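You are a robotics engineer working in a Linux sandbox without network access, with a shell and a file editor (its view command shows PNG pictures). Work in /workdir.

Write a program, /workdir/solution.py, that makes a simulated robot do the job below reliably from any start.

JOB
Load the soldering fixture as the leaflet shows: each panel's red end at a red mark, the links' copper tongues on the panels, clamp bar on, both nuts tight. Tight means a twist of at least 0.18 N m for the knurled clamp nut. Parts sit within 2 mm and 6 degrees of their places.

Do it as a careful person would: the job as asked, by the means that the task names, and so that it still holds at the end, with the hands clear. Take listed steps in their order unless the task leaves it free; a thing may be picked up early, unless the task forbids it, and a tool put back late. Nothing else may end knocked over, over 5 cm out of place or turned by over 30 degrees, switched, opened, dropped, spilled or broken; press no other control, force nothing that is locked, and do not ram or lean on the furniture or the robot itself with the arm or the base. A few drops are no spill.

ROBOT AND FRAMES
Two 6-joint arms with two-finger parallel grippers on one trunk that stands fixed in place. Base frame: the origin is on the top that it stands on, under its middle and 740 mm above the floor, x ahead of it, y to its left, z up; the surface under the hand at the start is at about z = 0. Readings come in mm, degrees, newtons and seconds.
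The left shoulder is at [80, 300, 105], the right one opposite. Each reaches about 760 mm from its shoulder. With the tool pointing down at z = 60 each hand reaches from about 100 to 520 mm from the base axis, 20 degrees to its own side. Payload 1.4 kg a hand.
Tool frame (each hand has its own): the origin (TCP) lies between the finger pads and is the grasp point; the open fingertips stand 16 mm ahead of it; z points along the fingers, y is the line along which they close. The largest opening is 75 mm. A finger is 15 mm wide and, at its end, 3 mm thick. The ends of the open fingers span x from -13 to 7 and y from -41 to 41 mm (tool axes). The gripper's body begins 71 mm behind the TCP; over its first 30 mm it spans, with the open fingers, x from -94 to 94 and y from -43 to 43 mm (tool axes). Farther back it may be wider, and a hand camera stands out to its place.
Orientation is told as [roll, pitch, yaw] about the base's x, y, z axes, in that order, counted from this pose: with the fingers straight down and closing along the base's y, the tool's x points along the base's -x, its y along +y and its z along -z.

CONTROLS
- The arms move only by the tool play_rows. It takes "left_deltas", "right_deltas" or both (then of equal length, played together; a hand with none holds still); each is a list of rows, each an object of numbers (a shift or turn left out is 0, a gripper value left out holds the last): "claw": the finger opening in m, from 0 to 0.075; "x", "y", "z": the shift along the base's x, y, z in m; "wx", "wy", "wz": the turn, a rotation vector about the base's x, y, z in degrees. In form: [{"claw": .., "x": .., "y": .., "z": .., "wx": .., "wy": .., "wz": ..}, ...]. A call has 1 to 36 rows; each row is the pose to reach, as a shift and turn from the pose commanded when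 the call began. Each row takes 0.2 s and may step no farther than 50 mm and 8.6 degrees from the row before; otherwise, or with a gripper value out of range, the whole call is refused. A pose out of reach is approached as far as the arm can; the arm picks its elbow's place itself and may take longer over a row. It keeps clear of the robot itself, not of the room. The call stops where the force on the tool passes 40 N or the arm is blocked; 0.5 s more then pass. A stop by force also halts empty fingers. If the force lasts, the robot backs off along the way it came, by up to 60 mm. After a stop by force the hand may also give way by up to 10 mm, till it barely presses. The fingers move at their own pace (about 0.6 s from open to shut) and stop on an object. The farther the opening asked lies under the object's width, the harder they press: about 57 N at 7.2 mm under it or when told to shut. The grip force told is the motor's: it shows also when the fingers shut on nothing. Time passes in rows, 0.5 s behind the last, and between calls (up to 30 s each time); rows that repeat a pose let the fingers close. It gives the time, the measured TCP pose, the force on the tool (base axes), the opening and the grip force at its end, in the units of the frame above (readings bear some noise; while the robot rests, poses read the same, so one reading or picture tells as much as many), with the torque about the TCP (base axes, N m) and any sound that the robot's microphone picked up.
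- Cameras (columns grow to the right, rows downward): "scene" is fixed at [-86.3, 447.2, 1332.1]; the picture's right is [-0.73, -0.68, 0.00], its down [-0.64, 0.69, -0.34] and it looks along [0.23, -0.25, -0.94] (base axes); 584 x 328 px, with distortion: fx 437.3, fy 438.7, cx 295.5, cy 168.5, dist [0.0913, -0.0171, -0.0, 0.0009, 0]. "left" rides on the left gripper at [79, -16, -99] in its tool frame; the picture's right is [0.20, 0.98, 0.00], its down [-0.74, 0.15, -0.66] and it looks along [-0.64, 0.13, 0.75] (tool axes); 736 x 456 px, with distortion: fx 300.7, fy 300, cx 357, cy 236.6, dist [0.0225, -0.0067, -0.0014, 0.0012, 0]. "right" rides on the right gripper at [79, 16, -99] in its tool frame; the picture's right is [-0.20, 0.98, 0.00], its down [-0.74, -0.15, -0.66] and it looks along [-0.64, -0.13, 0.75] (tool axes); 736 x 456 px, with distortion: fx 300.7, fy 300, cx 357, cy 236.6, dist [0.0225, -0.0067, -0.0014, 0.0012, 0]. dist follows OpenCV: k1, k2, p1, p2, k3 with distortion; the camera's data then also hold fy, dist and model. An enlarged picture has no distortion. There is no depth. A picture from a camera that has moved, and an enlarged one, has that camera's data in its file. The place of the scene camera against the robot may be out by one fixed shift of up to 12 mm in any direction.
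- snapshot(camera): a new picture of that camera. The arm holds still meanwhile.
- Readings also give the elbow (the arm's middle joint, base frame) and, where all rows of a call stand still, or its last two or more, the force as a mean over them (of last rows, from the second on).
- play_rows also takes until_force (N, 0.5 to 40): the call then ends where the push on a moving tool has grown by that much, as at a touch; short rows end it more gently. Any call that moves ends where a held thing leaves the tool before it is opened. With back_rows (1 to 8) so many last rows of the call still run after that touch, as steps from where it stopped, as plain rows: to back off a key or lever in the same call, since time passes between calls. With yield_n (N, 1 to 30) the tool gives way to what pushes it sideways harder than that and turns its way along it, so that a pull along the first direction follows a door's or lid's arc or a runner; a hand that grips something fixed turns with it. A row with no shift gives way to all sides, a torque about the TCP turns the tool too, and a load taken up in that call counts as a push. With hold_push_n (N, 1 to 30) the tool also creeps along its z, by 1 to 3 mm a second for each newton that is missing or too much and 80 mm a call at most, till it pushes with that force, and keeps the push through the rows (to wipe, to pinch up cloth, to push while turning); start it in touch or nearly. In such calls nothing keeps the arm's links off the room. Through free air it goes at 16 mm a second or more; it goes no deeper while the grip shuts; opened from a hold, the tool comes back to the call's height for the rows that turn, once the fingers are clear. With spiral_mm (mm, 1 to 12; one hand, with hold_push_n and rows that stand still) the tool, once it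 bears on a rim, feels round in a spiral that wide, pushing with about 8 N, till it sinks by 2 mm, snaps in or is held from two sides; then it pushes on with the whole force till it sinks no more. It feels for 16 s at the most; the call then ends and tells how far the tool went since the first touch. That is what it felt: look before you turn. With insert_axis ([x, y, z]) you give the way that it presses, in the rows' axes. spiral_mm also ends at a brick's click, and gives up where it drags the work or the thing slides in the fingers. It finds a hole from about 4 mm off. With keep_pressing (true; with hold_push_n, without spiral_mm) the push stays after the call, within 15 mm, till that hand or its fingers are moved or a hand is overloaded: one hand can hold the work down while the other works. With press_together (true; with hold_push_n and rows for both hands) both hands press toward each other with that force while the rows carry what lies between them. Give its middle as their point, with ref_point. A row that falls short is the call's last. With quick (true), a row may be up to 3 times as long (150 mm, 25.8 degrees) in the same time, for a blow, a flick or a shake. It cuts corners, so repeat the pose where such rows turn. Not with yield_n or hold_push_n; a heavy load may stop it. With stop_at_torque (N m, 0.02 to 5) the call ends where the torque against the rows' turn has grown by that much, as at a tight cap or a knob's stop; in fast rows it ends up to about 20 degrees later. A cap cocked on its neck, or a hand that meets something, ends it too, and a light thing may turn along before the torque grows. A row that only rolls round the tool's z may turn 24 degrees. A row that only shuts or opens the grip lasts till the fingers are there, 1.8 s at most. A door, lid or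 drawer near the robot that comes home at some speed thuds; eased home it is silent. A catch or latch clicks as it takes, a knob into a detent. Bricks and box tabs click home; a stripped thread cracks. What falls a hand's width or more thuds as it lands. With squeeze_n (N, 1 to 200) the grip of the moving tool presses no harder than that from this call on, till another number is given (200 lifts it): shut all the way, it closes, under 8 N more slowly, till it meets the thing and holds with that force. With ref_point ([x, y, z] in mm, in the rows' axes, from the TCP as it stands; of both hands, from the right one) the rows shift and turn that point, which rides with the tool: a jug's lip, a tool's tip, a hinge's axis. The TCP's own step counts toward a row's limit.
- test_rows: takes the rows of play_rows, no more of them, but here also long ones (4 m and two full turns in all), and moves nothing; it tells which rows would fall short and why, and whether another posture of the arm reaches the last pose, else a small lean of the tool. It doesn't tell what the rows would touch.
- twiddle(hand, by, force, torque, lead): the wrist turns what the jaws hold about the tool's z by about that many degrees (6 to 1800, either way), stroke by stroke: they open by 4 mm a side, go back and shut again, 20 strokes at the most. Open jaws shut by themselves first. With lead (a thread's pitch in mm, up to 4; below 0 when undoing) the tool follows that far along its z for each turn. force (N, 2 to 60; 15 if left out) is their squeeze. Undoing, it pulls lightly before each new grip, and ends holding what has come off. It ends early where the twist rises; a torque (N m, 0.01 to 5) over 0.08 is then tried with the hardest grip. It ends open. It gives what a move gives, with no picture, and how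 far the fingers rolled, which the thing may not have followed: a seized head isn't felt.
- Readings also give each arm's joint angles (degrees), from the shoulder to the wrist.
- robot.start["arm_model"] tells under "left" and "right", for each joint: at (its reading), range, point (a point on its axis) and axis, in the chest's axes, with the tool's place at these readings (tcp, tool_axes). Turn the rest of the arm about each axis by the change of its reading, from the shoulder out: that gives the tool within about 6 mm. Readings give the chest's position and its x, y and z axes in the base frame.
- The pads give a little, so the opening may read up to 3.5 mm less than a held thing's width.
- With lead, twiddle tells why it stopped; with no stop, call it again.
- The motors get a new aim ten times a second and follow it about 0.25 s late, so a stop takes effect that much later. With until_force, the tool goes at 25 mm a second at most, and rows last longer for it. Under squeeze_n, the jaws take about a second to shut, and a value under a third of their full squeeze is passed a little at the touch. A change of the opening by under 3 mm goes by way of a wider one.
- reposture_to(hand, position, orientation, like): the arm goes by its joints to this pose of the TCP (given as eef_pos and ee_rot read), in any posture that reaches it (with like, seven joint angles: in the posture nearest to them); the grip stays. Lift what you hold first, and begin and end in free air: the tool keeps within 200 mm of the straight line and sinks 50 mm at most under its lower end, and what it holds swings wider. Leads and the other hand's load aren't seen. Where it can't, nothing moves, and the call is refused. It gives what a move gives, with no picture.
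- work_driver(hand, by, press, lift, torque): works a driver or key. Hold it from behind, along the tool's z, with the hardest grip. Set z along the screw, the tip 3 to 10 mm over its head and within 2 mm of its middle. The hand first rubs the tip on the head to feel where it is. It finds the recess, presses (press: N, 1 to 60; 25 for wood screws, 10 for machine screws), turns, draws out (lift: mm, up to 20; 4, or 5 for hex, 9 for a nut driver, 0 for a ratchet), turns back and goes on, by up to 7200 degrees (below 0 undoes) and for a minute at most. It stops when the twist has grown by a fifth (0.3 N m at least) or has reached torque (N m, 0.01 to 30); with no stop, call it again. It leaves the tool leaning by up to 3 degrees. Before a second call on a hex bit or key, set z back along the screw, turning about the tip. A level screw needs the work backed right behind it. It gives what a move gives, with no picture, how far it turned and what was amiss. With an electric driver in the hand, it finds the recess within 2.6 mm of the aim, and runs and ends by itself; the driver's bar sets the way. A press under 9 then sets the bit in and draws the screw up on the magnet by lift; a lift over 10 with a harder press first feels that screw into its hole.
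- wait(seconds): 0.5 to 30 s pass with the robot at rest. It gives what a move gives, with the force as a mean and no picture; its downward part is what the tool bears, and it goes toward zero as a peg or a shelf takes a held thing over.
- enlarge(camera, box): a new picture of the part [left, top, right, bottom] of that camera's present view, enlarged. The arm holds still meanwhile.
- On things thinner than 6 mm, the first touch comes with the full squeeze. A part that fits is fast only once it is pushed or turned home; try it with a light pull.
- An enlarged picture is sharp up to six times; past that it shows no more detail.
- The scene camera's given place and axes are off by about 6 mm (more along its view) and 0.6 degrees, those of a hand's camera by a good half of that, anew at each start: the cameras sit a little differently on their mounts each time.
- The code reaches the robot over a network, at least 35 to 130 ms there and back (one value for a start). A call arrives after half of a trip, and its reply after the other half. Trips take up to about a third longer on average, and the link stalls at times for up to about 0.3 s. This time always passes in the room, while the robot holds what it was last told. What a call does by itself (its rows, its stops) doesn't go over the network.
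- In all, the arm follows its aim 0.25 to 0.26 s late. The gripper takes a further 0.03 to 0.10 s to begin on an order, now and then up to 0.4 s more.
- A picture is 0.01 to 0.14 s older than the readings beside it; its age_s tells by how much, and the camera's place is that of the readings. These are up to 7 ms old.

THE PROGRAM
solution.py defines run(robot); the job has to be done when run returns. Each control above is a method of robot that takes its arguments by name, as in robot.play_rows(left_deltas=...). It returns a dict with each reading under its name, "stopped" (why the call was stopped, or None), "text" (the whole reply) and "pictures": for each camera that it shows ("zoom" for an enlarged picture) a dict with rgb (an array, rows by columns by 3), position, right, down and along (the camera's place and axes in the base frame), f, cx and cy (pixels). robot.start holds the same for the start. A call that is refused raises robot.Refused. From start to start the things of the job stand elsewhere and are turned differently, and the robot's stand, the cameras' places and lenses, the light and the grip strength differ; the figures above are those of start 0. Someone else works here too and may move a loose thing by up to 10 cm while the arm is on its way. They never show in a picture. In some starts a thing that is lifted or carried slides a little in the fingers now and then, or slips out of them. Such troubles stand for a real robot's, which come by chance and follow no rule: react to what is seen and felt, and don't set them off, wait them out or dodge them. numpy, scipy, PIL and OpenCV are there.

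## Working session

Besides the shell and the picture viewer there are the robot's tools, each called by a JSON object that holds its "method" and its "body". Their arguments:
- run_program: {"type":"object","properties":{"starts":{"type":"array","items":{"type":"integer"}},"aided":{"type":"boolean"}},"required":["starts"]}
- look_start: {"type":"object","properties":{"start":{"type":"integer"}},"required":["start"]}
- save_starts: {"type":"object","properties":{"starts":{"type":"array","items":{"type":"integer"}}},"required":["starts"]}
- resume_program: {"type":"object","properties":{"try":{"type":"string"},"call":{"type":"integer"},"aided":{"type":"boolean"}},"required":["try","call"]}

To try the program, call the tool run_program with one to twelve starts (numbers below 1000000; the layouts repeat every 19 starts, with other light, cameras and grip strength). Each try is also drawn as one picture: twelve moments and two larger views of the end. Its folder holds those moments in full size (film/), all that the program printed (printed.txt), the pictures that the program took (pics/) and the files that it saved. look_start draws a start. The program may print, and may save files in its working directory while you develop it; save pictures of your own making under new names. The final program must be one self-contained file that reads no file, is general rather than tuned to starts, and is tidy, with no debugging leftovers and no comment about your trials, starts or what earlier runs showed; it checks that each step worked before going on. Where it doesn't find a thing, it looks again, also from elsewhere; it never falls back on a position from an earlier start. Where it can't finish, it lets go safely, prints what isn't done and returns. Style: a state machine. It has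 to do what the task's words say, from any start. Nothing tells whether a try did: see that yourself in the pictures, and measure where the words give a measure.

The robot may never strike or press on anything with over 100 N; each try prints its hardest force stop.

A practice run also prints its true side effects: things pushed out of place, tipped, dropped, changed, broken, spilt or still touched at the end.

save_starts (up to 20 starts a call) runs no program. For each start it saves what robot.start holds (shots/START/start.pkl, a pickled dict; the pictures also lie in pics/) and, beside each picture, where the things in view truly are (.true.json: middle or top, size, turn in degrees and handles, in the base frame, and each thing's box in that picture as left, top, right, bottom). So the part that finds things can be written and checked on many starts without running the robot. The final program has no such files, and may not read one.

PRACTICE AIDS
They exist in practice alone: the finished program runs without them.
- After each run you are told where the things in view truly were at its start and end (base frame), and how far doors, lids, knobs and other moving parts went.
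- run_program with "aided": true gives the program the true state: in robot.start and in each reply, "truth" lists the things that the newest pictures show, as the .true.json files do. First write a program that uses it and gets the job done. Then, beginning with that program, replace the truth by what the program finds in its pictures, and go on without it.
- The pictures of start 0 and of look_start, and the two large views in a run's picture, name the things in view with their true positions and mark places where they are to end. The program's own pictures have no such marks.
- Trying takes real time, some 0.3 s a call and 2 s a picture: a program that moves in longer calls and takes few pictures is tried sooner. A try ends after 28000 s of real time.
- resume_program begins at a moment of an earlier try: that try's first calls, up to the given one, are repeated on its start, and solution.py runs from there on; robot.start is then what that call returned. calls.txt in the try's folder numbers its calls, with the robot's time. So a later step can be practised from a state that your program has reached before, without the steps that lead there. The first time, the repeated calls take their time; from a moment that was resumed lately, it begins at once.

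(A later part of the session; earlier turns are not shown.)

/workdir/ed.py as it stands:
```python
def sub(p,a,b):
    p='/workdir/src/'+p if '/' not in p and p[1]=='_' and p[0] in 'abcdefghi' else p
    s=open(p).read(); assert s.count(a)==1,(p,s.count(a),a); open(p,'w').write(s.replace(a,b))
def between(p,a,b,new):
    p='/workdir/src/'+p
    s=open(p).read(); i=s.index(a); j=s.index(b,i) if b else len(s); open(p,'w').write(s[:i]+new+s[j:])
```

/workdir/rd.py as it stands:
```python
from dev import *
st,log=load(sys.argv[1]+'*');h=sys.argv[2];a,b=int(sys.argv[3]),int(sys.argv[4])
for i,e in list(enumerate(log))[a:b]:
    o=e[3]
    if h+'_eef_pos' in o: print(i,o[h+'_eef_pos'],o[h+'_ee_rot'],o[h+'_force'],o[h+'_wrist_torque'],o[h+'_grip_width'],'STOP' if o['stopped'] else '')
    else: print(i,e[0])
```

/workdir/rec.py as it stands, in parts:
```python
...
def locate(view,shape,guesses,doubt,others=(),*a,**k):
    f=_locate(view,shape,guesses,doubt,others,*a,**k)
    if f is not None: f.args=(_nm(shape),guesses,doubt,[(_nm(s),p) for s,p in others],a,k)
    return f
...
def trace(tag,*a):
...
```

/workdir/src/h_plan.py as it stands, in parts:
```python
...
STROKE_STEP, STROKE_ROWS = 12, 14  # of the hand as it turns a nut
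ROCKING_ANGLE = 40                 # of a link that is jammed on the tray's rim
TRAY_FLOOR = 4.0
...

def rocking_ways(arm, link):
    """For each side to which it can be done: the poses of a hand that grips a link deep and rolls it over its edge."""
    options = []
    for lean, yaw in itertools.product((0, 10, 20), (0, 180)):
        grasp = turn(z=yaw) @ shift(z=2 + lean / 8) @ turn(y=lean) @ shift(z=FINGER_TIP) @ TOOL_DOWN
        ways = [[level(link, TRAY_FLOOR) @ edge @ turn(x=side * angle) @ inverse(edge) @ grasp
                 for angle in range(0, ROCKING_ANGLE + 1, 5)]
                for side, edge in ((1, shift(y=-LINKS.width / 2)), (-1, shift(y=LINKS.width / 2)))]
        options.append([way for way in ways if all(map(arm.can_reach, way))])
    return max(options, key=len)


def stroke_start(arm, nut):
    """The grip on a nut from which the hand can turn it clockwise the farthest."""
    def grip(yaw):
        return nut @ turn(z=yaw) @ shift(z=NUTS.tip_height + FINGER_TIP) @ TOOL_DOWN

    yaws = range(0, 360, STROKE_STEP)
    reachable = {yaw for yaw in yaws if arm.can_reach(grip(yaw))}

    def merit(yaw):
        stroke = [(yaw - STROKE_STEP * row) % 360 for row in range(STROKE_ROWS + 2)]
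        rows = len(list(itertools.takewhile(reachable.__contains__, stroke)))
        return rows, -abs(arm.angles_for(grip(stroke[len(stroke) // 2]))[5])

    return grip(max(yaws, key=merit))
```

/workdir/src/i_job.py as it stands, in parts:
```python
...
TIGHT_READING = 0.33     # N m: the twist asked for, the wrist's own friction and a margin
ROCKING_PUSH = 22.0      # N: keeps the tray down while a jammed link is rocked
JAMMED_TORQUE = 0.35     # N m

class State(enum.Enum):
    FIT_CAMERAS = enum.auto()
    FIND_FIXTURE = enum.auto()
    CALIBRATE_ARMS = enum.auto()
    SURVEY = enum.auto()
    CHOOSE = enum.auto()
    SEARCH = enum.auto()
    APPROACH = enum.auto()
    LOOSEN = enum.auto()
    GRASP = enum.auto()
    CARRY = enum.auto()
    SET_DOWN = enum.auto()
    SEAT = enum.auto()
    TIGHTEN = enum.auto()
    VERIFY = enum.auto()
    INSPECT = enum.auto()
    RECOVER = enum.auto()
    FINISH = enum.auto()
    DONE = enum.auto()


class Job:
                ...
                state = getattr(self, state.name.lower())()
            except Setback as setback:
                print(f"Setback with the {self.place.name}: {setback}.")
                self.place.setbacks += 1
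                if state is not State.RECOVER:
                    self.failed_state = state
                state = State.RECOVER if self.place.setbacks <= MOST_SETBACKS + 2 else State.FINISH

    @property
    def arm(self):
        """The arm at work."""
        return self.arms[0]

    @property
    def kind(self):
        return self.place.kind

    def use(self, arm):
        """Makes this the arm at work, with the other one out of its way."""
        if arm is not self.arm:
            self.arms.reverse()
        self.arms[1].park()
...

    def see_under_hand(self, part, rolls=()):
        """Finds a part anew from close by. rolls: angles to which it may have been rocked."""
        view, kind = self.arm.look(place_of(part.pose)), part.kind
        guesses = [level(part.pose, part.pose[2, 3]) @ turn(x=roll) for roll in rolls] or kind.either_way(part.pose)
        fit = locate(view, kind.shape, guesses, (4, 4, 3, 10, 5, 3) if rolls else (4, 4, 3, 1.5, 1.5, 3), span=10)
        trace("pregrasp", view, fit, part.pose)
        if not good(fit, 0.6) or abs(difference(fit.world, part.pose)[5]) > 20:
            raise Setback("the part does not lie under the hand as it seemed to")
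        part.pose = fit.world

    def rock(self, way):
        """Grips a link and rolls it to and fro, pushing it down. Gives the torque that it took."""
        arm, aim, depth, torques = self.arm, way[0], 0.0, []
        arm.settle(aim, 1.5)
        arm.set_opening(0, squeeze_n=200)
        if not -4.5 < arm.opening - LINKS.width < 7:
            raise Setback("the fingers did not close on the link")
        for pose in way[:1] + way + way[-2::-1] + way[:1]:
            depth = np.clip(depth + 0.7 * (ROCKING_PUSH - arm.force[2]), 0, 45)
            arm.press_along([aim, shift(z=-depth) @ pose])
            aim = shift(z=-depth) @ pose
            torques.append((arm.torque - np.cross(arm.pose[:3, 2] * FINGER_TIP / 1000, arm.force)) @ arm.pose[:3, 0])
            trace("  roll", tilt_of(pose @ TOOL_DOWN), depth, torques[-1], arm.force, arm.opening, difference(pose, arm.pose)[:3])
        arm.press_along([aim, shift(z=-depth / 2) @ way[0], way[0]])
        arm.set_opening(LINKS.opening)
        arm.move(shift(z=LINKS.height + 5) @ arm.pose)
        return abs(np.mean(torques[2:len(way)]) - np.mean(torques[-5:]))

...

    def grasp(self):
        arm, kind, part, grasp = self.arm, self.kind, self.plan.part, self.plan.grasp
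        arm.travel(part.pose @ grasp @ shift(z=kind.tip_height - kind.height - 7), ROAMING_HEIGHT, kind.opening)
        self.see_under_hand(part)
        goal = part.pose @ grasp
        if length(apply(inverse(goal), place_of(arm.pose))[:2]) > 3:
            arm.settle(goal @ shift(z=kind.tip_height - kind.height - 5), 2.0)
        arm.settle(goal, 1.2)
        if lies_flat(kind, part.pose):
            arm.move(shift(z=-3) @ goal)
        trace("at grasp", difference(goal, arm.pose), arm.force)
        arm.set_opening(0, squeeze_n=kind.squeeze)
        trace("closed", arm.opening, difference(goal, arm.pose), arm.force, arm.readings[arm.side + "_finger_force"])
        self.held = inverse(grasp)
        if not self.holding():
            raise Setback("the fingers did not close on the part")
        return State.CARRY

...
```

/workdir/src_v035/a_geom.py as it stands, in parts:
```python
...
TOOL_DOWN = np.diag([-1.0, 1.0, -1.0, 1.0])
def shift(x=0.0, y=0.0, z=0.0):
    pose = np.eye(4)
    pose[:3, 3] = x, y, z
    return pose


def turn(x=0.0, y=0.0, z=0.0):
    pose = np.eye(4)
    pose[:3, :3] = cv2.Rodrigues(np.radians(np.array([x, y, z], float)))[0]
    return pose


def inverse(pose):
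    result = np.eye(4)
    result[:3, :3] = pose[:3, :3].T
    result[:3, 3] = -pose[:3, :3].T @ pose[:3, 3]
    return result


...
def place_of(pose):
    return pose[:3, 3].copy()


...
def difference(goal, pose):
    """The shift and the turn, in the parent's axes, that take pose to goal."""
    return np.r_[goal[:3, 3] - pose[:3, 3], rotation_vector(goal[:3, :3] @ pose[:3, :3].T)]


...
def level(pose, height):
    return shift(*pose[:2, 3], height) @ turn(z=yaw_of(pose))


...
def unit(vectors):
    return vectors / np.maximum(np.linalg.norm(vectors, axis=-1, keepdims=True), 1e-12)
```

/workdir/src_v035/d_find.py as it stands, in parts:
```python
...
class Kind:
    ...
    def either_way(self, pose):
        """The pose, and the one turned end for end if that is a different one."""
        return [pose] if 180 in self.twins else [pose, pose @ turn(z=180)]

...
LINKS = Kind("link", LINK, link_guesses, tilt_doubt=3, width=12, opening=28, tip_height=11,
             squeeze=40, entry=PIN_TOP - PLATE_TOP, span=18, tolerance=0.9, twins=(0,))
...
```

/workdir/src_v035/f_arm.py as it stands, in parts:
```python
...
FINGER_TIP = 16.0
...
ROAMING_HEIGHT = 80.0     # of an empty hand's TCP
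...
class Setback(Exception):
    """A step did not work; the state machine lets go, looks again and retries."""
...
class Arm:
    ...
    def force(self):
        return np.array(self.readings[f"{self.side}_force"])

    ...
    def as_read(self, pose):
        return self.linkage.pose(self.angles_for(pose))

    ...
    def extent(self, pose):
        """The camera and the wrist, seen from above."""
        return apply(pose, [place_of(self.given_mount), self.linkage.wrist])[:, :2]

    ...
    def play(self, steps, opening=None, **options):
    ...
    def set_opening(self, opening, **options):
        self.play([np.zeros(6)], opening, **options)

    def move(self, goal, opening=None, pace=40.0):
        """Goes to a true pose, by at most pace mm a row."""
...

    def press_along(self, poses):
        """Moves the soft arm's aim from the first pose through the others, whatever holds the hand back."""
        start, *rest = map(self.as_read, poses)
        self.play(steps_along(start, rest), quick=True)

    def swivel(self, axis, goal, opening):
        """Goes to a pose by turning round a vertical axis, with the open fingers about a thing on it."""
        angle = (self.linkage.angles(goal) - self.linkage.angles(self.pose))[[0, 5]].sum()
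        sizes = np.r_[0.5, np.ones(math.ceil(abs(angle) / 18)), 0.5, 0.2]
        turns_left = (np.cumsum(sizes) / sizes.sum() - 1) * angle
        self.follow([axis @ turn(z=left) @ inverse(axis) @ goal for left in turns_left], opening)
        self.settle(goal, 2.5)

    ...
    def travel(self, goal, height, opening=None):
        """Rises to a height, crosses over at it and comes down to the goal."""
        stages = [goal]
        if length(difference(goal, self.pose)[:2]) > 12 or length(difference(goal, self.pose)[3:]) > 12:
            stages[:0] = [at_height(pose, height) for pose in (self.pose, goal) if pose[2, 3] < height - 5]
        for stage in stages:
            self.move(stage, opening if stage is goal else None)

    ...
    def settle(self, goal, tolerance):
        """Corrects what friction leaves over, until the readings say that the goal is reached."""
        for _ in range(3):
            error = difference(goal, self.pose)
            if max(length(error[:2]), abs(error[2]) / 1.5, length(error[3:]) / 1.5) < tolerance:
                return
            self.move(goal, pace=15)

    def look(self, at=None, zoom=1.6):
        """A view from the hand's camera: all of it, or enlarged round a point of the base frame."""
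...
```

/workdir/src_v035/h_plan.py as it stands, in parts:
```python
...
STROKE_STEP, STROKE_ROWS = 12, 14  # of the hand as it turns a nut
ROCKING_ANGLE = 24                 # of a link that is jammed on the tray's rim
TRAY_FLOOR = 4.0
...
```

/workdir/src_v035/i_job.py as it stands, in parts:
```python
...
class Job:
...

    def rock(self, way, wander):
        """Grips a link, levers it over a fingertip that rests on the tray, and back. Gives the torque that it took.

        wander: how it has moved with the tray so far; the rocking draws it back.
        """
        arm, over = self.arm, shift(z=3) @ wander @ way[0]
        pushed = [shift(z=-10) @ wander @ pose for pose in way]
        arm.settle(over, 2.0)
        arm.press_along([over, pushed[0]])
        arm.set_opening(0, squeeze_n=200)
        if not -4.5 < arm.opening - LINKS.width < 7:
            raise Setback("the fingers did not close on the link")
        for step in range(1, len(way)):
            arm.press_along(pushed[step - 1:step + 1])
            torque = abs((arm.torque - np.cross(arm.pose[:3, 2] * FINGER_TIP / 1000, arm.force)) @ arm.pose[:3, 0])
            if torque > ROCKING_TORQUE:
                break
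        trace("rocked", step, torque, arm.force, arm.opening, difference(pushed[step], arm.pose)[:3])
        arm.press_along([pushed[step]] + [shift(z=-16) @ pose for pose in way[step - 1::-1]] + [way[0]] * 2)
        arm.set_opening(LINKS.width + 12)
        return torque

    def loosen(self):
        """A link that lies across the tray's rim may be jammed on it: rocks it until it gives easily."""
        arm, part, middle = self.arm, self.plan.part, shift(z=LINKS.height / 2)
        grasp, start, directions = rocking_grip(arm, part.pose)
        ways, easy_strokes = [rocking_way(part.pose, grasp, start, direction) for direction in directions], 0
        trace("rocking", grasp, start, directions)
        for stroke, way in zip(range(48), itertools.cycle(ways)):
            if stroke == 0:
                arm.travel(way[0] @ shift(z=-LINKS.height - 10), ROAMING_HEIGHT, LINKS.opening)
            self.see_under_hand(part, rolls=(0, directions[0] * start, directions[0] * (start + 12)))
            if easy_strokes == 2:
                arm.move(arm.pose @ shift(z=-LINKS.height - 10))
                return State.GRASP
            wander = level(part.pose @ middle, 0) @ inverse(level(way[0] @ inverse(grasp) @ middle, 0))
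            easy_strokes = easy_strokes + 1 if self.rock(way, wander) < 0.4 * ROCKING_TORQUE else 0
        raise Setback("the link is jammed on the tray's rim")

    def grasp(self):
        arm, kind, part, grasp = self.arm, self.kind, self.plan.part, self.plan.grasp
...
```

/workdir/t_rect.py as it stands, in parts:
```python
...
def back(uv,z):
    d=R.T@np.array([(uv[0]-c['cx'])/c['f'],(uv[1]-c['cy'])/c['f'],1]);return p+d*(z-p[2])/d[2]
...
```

{"method": "resume_program", "body": {"try": "023_start5", "call": 64, "aided": true}}

```text
start 5: the program ran to its end; ended at 171 s after 49 calls; force stops 0; side effects: none; picture: runs/036_start5/film.png
truly, at the start (base frame, mm): red-tipped solar panel middle [250.0, 310.0, 17.0], turned -102.0 degrees; red-tipped solar panel middle [232.0, 220.0, 17.0], turned 78.0 degrees; red-tipped solar panel middle [313.0, 297.0, 17.0], turned 78.0 degrees; red-tipped solar panel middle [295.0, 207.0, 17.0], turned -102.0 degrees; red-tipped solar panel middle [367.0, 239.0, 17.0], turned -102.0 degrees; tab link middle [163.0, -348.0, 16.0], turned 13.0 degrees; tab link middle [162.0, -465.0, 11.0], turned 120.0 degrees; tab link middle [246.0, -369.0, 15.0], turned -77.0 degrees; tab link middle [270.0, -472.0, 15.0], turned -77.0 degrees; clamp bar middle [366.0, -56.0, 6.0], turned -83.0 degrees; knurled clamp nut middle [320.0, -307.0, 12.0], turned 164.0 degrees; knurled clamp nut middle [498.0, -381.0, 8.0], turned 45.0 degrees; panel rest middle [304.0, 252.0, 8.0], turned -102.0 degrees; black parts tray middle [260.0, -420.0, 5.0], turned -77.0 degrees; leaflet middle [578.0, -43.0, 133.0], turned -94.0 degrees
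truly, at the end (base frame, mm): red-tipped solar panel middle [250.0, 310.0, 17.0], turned -102.0 degrees; red-tipped solar panel middle [232.0, 220.0, 17.0], turned 78.0 degrees; red-tipped solar panel middle [313.0, 297.0, 17.0], turned 78.0 degrees; red-tipped solar panel middle [295.0, 207.0, 17.0], turned -102.0 degrees; red-tipped solar panel middle [367.0, 239.0, 17.0], turned -102.0 degrees; tab link middle [175.0, -349.0, 17.0], turned 13.0 degrees; tab link middle [162.0, -465.0, 11.0], turned 120.0 degrees; tab link middle [258.0, -371.0, 15.0], turned -77.0 degrees; tab link middle [280.0, -475.0, 15.0], turned -78.0 degrees; clamp bar middle [366.0, -56.0, 6.0], turned -83.0 degrees; knurled clamp nut middle [333.0, -310.0, 12.0], turned 167.0 degrees; knurled clamp nut middle [498.0, -381.0, 8.0], turned 45.0 degrees; black parts tray middle [271.0, -422.0, 5.0], turned -77.0 degrees; panel rest middle [304.0, 252.0, 8.0], turned -102.0 degrees
Setback with the link between panels 1 and 2: the link is jammed on the tray's rim.
real s 120 cpu 3 calls 113
```

```bash
cd /workdir && f=runs/036*/trace.txt; head -28 $f | cut -c1-100; tail -n +29 $f | grep -v -e pregrasp -e ' roll' | cut -c1-150
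```

```text
66 STATE LOOSEN
68 pregrasp v3 (159.5 -339.9 6.7 y-166.7 t1.3) sh0.97 n116 m108 d[-0. -0.7 -0.3 0.1 -0.3 -0.2]
68     T | 162 -347 16 y13 t0 z5-27 | 260 -419 5 y-77 t0 z0-10
76 pregrasp v11 (178.1 -346.0 7.3 y-167.5 t1.6) sh0.95 n113 m101 d[-1.2 -0.6 0.5 -0.2 0.2 -0.8]
76     T | 181 -352 16 y13 t0 z5-27 | 278 -425 5 y-77 t0 z0-10
82 reach ["right hand out of reach, approached as far as the arm can: row 1 (row 1: the arm would me
82   roll 20.00 7.91 -0.05 [ 3.2 -0.1 10. ] 11.20 [ 0.1 -1.4 -3.3]
83 reach ["right hand out of reach, approached as far as the arm can: row 1 (row 1: the arm would me
83   roll 20.00 16.31 0.01 [ 2.7 0.5 10. ] 11.20 [ 0.1 -1.3 -3.2]
84   roll 20.59 24.71 0.36 [ 5.7 4. 19.2] 11.30 [-0.3 -2.2 -1.5]
85   roll 22.27 26.67 0.60 [ 4.6 3.2 19. ] 11.50 [ 0.5 -2.5 -1.3]
86   roll 24.81 28.77 0.79 [ 6. 3.3 20.7] 11.80 [ 0.3 -2.4 -0.9]
87   roll 27.99 29.68 0.90 [ 6.8 2. 20.7] 12.00 [ 1.3 -2.9 -0.8]
88   roll 31.61 30.59 1.35 [ 6.5 4.1 20.1] 12.40 [ 1.4 -2.9 -1.2]
89   roll 35.53 31.92 1.55 [ 4.3 3.3 19.3] 12.50 [ 1.8 -3.5 -1.5]
90   roll 39.67 33.81 2.99 [-2. 4.7 23. ] 12.60 [ 2.6 -3.4 -2.3]
91   roll 43.96 33.11 3.96 [-9.2 6.5 23. ] 12.70 [ 3.4 -3.9 -4. ]
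92   roll 39.67 32.41 1.25 [ 2.3 -4.5 18.6] 11.50 [ 2.8 -2.5 -2. ]
93   roll 35.53 34.79 0.17 [ 9.2 -5.7 19.2] 11.30 [ 2.6 -2.3 -0.7]
94   roll 31.61 36.75 -0.40 [ 9.6 -6.7 21.3] 11.40 [ 2.6 -2.6 -0.6]
95   roll 27.99 37.24 -0.60 [13.3 -7.6 22.7] 11.30 [ 6.1 -4. -0.8]
96   roll 24.81 36.75 -0.59 [11.6 -4.1 21.4] 11.30 [ 6.5 -3.8 -0.6]
97   roll 22.27 37.17 -0.67 [ 9.7 -3.3 23. ] 11.40 [ 6.6 -4. -1.1]
98   roll 20.59 36.47 -0.78 [12.9 -2.8 24. ] 11.40 [ 7. -4. -0.5]
99   roll 20.00 35.07 -0.30 [14.9 1.5 25.6] 11.40 [ 7.5 -2.8 -1.3]
100   roll 20.00 32.55 -0.08 [10.5 1.3 23. ] 11.30 [ 7.8 -3.2 -1.1]
103 rocked 1.70
104 pregrasp v39 (171.0 -341.4 7.4 y-167.6 t5.5) sh0.93 n112 m91 d[ 6. -6. 0. -3.9 0.4 -0. ]
104     T | 175 -349 17 y13 t4 z5-29 | 271 -422 5 y-77 t0 z0-10
105     T | 175 -349 17 y13 t4 z5-29 | 271 -422 5 y-77 t0 z0-10
106     T | 175 -349 17 y13 t4 z5-29 | 271 -422 5 y-77 t0 z0-10
107     T | 175 -349 17 y13 t4 z5-29 | 271 -422 5 y-77 t0 z0-10
108     T | 175 -349 17 y13 t4 z5-29 | 271 -422 5 y-77 t0 z0-10
109     T | 175 -349 17 y13 t4 z5-29 | 271 -422 5 y-77 t0 z0-10
110     T | 175 -349 17 y13 t4 z5-29 | 271 -422 5 y-77 t0 z0-10
111     T | 175 -349 17 y13 t4 z5-29 | 271 -422 5 y-77 t0 z0-10
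112     T | 175 -349 17 y13 t4 z5-29 | 271 -422 5 y-77 t0 z0-10
113     T | 175 -349 17 y13 t4 z5-29 | 271 -422 5 y-77 t0 z0-10
113 PRINT Setback with the link between panels 1 and 2: the link is jammed on the tray's rim.
113 PRINT real s 120 cpu 3 calls 113
```

```bash
cd /workdir && python3 rd.py 036 right 19 37 | cut -c1-110; grep reach runs/036*/trace.txt | cut -c1-400
```

```text
19 [183.4, -344.2, 25.6] [4.8, 20.8, 10.6] [5.7, 4.0, 19.2] [-0.26, -0.31, -0.03] 11.3 
20 [183.3, -345.7, 26.0] [10.0, 20.5, 12.1] [4.6, 3.2, 19.0] [-0.43, -0.47, 0.04] 11.5 
21 [184.1, -347.6, 26.1] [15.9, 20.7, 14.0] [6.0, 3.3, 20.7] [-0.53, -0.47, 0.22] 11.8 
22 [183.7, -349.0, 26.2] [21.0, 20.8, 15.9] [6.8, 2.0, 20.7] [-0.66, -0.48, 0.15] 12.0 
23 [184.3, -350.9, 26.7] [26.7, 20.5, 17.7] [6.5, 4.1, 20.1] [-0.97, -0.56, 0.41] 12.4 
24 [184.4, -352.2, 26.9] [31.8, 19.8, 19.6] [4.3, 3.3, 19.3] [-0.99, -1.07, 0.34] 12.5 
25 [184.2, -354.2, 27.4] [37.4, 17.3, 22.1] [-2.0, 4.7, 23.0] [-1.64, -2.99, 0.25] 12.6 
26 [183.9, -355.6, 28.7] [43.2, 15.1, 24.5] [-9.2, 6.5, 23.0] [-1.9, -4.46, -0.04] 12.7 
27 [184.0, -355.3, 27.2] [40.6, 15.2, 24.1] [2.3, -4.5, 18.6] [-0.18, -2.12, 0.16] 11.5 
28 [183.6, -353.5, 26.2] [35.8, 17.4, 22.8] [9.2, -5.7, 19.2] [0.39, -0.72, 0.51] 11.3 
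29 [183.1, -351.3, 26.2] [30.8, 18.6, 21.5] [9.6, -6.7, 21.3] [0.81, -0.47, 0.26] 11.4 
30 [179.0, -348.0, 26.4] [25.8, 21.0, 18.7] [13.3, -7.6, 22.7] [0.75, -0.01, 0.16] 11.3 
31 [178.0, -346.3, 26.0] [20.3, 21.8, 16.6] [11.6, -4.1, 21.4] [0.71, 0.16, 0.19] 11.3 
32 [177.2, -344.2, 26.1] [14.5, 22.5, 14.8] [9.7, -3.3, 23.0] [0.69, 0.17, -0.03] 11.4 
33 [176.1, -342.4, 24.9] [8.8, 23.1, 12.9] [12.9, -2.8, 24.0] [0.69, 0.3, -0.14] 11.4 
34 [175.1, -341.8, 25.0] [4.7, 23.0, 11.2] [14.9, 1.5, 25.6] [0.25, 0.32, -0.01] 11.4 
35 [174.8, -341.4, 24.8] [4.2, 23.1, 10.8] [10.5, 1.3, 23.0] [0.1, 0.2, 0.11] 11.3 
36 [175.9, -341.9, 30.1] [3.5, 21.5, 10.4] [-0.1, 1.7, -3.0] [0.01, 0.02, 0.03] 11.2 
82 reach ["right hand out of reach, approached as far as the arm can: row 1 (row 1: the arm would meet the robot's body; short by 8.0 mm and 0.0 degrees)"]
83 reach ["right hand out of reach, approached as far as the arm can: row 1 (row 1: the arm would meet the robot's body; short by 8.0 mm and 0.0 degrees)"]
```

```bash
cd /workdir && python3 - <<'P'
from ed import *
between('h_plan.py','def rocking_ways(','def stroke_start(','''def rocking_ways(arm, link):
    """For each side to which it can be done: the poses of a hand that levers a link over one fingertip."""
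    options, fingertips = [], {side: shift(y=-side * (LINKS.width / 2 + 2)) for side in (1, -1)}
    for lean, yaw in itertools.product((0, 8, 16), (0, 180)):
        grasp = turn(z=yaw) @ shift(-lean / 5, 0, lean / 12) @ turn(y=lean) @ shift(z=FINGER_TIP) @ TOOL_DOWN
        ways = [[level(link, TRAY_FLOOR + 2) @ fingertip @ turn(x=side * angle) @ inverse(fingertip) @ grasp
                 for angle in range(0, ROCKING_ANGLE + 1, 4)] for side, fingertip in fingertips.items()]
        options.append([way for way in ways if all(map(arm.can_reach, way))])
    return max(options, key=len)


''')
sub('h_plan.py','ROCKING_ANGLE = 40','ROCKING_ANGLE = 24')
between('i_job.py','ROCKING_PUSH','\n\nclass State','''ROCKING_PUSH = 18.0      # N: keeps the tray down while a jammed link is rocked
ROCKING_TORQUE = 1.1     # N m: keeps the levering fingertip under the force that is allowed
''')
between('i_job.py','''    def rock(self''','''    def grasp(self''','''    def rock(self, way, wander):
        """Grips a link, levers it over a fingertip that rests on the tray, and back. Gives the torque that it took.

        wander: how it has moved with the tray so far; the rocking draws it back.
        """
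        arm, torques = self.arm, []
        arm.settle(wander @ way[0], 2.0)
        with arm.pressing(ROCKING_PUSH) as press_to:
            press_to(wander @ way[0])
            arm.set_opening(0, squeeze_n=200)
            if not -4.5 < arm.opening - LINKS.width < 7:
                raise Setback("the fingers did not close on the link")
            for pose in way[1:]:
                press_to(pose)
                torques.append(abs(arm.tip_torque @ pose[:3, 0]))
                if torques[-1] > ROCKING_TORQUE:
                    break
            trace("rocked", np.array(torques) * 10, arm.force, difference(pose, arm.pose)[:3])
            for pose in way[:len(torques):2][::-1]:
                press_to(pose)
            trace("  back", arm.tip_torque @ pose[:3, 0], arm.force, difference(pose, arm.pose)[:3])
        arm.set_opening(LINKS.width + 12)
        return max(torques)

    def draw_outward(self, part):
        """Draws a jammed link, and the tray with it, just far enough from the arm's base to be rocked."""
        arm, grip = self.arm, part.pose @ self.plan.grasp
        outward = unit(arm.extent(grip)[0] - arm.linkage.base[:2])
        needed = next((mm for mm in range(0, 24, 2) if rocking_ways(arm, shift(*mm * outward) @ part.pose)), 24)
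        part.pose = shift(*(needed + 6) * outward) @ part.pose
        arm.settle(grip, 1.5)
        arm.set_opening(0, squeeze_n=LINKS.squeeze)
        arm.settle(part.pose @ self.plan.grasp, 2.0)
        arm.set_opening(LINKS.opening)

    def loosen(self):
        """A link that lies across the tray's rim may be jammed on it: rocks it until it gives easily."""
        arm, part, easy_strokes = self.arm, self.plan.part, 0
        self.hover()
        if not rocking_ways(arm, part.pose):
            self.draw_outward(part)
        origin = level(part.pose, 0)
        for way in itertools.islice(itertools.cycle(rocking_ways(arm, origin)), 40):
            torque = self.rock(way, level(part.pose, 0) @ inverse(origin))
            self.see_under_hand(part, tilt_doubt=8)
            easy_strokes = easy_strokes + 1 if torque < 0.4 * ROCKING_TORQUE else 0
            if easy_strokes == 2:
                arm.move(shift(z=LINKS.height + 7) @ arm.pose)
                return State.GRASP
        raise Setback("the link is jammed on the tray's rim")

''')
between('i_job.py','''    def see_under_hand(''','''        trace("pregrasp"''','''    def hover(self):
        """Goes to just over the part and finds it anew from there."""
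        kind, part = self.kind, self.plan.part
        over = part.pose @ self.plan.grasp @ shift(z=kind.tip_height - kind.height - 7)
        self.arm.travel(over, ROAMING_HEIGHT, kind.opening)
        self.see_under_hand(part)

    def see_under_hand(self, part, tilt_doubt=1.5):
        view, kind = self.arm.look(place_of(part.pose)), part.kind
        fit = locate(view, kind.shape, kind.either_way(part.pose), (4, 4, 3, tilt_doubt, tilt_doubt, 3), span=10)
''')
sub('i_job.py','''        arm.travel(part.pose @ grasp @ shift(z=kind.tip_height - kind.height - 7), ROAMING_HEIGHT, kind.opening)
        self.see_under_hand(part)
''','''        self.hover()
''')
between('f_arm.py','    def press_along(','    def swivel(','''    @contextlib.contextmanager
    def pressing(self, push):
        """Gives a function that takes the hand to a pose while it pushes down with about that force."""
        aim, lead = self.pose, np.zeros(3)

        def aim_at(pose):
            nonlocal aim
            step, aim = difference(self.as_read(pose), self.as_read(aim)), pose
            self.play([step / 2, step], quick=True)

        def press_to(pose):
            behind = difference(aim, self.pose)[:2] - lead[:2]
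            lead[:] = np.clip(lead + 0.6 * np.r_[behind, self.force[2] - push], (-12, -12, -40), (12, 12, 0))
            aim_at(shift(*lead) @ pose)

        try:
            yield press_to
        except Stopped:
            aim = self.pose
            raise
        finally:
            aim_at(self.pose)

''')
sub('f_arm.py','''    @property
    def twist(self):''','''    @property
    def tip_torque(self):
        return self.torque - np.cross(self.pose[:3, 2] * FINGER_TIP / 1000, self.force)

    @property
    def twist(self):''')
P
./build.sh cfg.py rec.py
```

```text
1936 solution.py
```

{"method": "resume_program", "body": {"try": "023_start5", "call": 64, "aided": true}}

```text
start 5: the program ran to its end; ended at 351 s after 236 calls; force stops 0; side effects: none; picture: runs/037_start5/film.png
truly, at the start (base frame, mm): red-tipped solar panel middle [250.0, 310.0, 17.0], turned -102.0 degrees; red-tipped solar panel middle [232.0, 220.0, 17.0], turned 78.0 degrees; red-tipped solar panel middle [313.0, 297.0, 17.0], turned 78.0 degrees; red-tipped solar panel middle [295.0, 207.0, 17.0], turned -102.0 degrees; red-tipped solar panel middle [367.0, 239.0, 17.0], turned -102.0 degrees; tab link middle [163.0, -348.0, 16.0], turned 13.0 degrees; tab link middle [162.0, -465.0, 11.0], turned 120.0 degrees; tab link middle [246.0, -369.0, 15.0], turned -77.0 degrees; tab link middle [270.0, -472.0, 15.0], turned -77.0 degrees; clamp bar middle [366.0, -56.0, 6.0], turned -83.0 degrees; knurled clamp nut middle [320.0, -307.0, 12.0], turned 164.0 degrees; knurled clamp nut middle [498.0, -381.0, 8.0], turned 45.0 degrees; panel rest middle [304.0, 252.0, 8.0], turned -102.0 degrees; black parts tray middle [260.0, -420.0, 5.0], turned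 -77.0 degrees; leaflet middle [578.0, -43.0, 133.0], turned -94.0 degrees
truly, at the end (base frame, mm): red-tipped solar panel middle [250.0, 310.0, 17.0], turned -102.0 degrees; red-tipped solar panel middle [232.0, 220.0, 17.0], turned 78.0 degrees; red-tipped solar panel middle [313.0, 297.0, 17.0], turned 78.0 degrees; red-tipped solar panel middle [295.0, 207.0, 17.0], turned -102.0 degrees; red-tipped solar panel middle [367.0, 239.0, 17.0], turned -102.0 degrees; tab link middle [183.0, -349.0, 16.0], turned 12.0 degrees; tab link middle [162.0, -465.0, 11.0], turned 120.0 degrees; tab link middle [266.0, -368.0, 15.0], turned -79.0 degrees; tab link middle [286.0, -459.0, 15.0], turned -76.0 degrees; clamp bar middle [366.0, -56.0, 6.0], turned -83.0 degrees; knurled clamp nut middle [341.0, -308.0, 12.0], turned 162.0 degrees; knurled clamp nut middle [498.0, -381.0, 8.0], turned 45.0 degrees; black parts tray middle [279.0, -419.0, 5.0], turned -78.0 degrees; panel rest middle [304.0, 252.0, 8.0], turned -102.0 degrees
Setback with the link between panels 1 and 2: the right hand cannot get there.
real s 728 cpu 2 calls 300
```

```bash
cd /workdir && f=runs/037*/trace.txt; grep -v -e pregrasp $f | cut -c1-110 | head -50
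```

```text
66 STATE LOOSEN
68     T | 162 -347 16 y13 t0 z5-27 | 260 -419 5 y-77 t0 z0-10
78 reach ["right hand out of reach, approached as far as the arm can: row 2 (row 2: the arm would meet the rob
85 rocked [ 2.8 6. 8.1 7.8 10.2 9.7] [ 5.2 3. 18.3] [ 0.3 -0.7 1.4]
88   back -0.69 [ 7.7 -1.8 20.5] [ 1.2 0.4 -0.3]
91     T | 187 -353 16 y13 t4 z4-28 | 284 -425 5 y-77 t0 z0-10
93 reach ["right hand out of reach, approached as far as the arm can: row 1 (row 1: the arm would meet the rob
94 reach ["right hand out of reach, approached as far as the arm can: row 1 (row 1: the arm would meet the rob
95 reach ["right hand out of reach, approached as far as the arm can: row 1 (row 1: the arm would meet the rob
102 rocked [ 1.4 3.9 7.8 5.8 7.2 11.4] [-3.4 6.7 10.4] [ 3.9 -2.8 -0.3]
105   back -0.81 [ 8.3 1.5 23.3] [ 5.8 -2.2 -2.9]
108     T | 185 -352 16 y11 t9 z3-29 | 280 -426 5 y-79 t0 z0-10
110 reach ["right hand out of reach, approached as far as the arm can: row 1 (row 1: the arm would meet the ro
111 reach ["right hand out of reach, approached as far as the arm can: row 1 (row 1: the arm would meet the ro
112 reach ["right hand out of reach, approached as far as the arm can: row 1 (row 1: the arm would meet the ro
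119 rocked [ 1.2 3.3 5. 5.5 10.4 11.2] [-3.7 5.4 13.4] [ 5.5 -4.6 0.9]
122   back -0.85 [ 8.5 -0.1 22.5] [ 6.9 -4.8 -2.6]
125     T | 183 -350 16 y11 t10 z3-29 | 277 -424 5 y-79 t0 z0-10
127 reach ["right hand out of reach, approached as far as the arm can: row 1 (row 1: the arm would meet the ro
128 reach ["right hand out of reach, approached as far as the arm can: row 1 (row 1: the arm would meet the ro
129 reach ["right hand out of reach, approached as far as the arm can: row 1 (row 1: the arm would meet the ro
136 rocked [ 0.8 7.2 4.8 4.9 6.5 14.8] [-6.4 9.4 10.5] [ 3.7 -2.3 0.4]
139   back -0.77 [ 8. 0.2 21.7] [ 4.1 -2. -3.4]
142     T | 184 -354 16 y12 t10 z3-29 | 280 -425 5 y-78 t0 z0-10
144 reach ["right hand out of reach, approached as far as the arm can: row 1 (row 1: the arm would meet the ro
145 reach ["right hand out of reach, approached as far as the arm can: row 1 (row 1: the arm would meet the ro
146 reach ["right hand out of reach, approached as far as the arm can: row 1 (row 1: the arm would meet the ro
153 rocked [0.8 2.7 3.9 4.1 7.6 6.6] [-1.7 5.2 11.1] [ 4.1 -3.2 0.4]
156   back -0.76 [ 7.1 0.9 22.5] [ 4.2 -2.7 -3.2]
159     T | 184 -351 16 y12 t9 z4-29 | 280 -423 5 y-78 t0 z0-10
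161 reach ["right hand out of reach, approached as far as the arm can: row 1 (row 1: the arm would meet the ro
162 reach ["right hand out of reach, approached as far as the arm can: row 1 (row 1: the arm would meet the ro
163 reach ["right hand out of reach, approached as far as the arm can: row 1 (row 1: the arm would meet the ro
170 rocked [1.5 3.6 4.6 4.7 7.4 6.5] [-1.7 5.6 9.8] [ 3.9 -3.9 0.3]
173   back -0.81 [ 6.2 0.2 20.8] [ 3.9 -3.8 -3.6]
176     T | 184 -352 16 y12 t10 z3-29 | 280 -423 5 y-78 t0 z0-10
178 reach ["right hand out of reach, approached as far as the arm can: row 1 (row 1: the arm would meet the ro
179 reach ["right hand out of reach, approached as far as the arm can: row 1 (row 1: the arm would meet the ro
180 reach ["right hand out of reach, approached as far as the arm can: row 1 (row 1: the arm would meet the ro
187 rocked [0.8 4.1 5. 6.3 6.3 7.6] [-4.6 7.2 7.9] [ 5.3 -3.9 0.2]
190   back -0.78 [ 6.3 2.2 19.8] [ 4.9 -3.4 -3.8]
193     T | 184 -351 16 y12 t10 z3-29 | 279 -422 5 y-78 t0 z0-10
194 reach ["right hand out of reach, approached as far as the arm can: row 2 (row 2: the arm would meet the ro
195 reach ["right hand out of reach, approached as far as the arm can: row 1 (row 1: the arm would meet the ro
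196 reach ["right hand out of reach, approached as far as the arm can: row 1 (row 1: the arm would meet the ro
197 reach ["right hand out of reach, approached as far as the arm can: row 1 (row 1: the arm would meet the ro
204 rocked [4.6 4.8 5.4 6.1 5.4 8.5] [-3.6 5.1 10.5] [ 4.4 -6.1 0.7]
207   back -0.81 [ 8.1 0.3 22.1] [ 5.7 -5.6 -2.9]
210     T | 183 -349 16 y12 t11 z3-29 | 278 -421 5 y-78 t0 z0-10
212 reach ["right hand out of reach, approached as far as the arm can: row 1 (row 1: the arm would meet the ro
```

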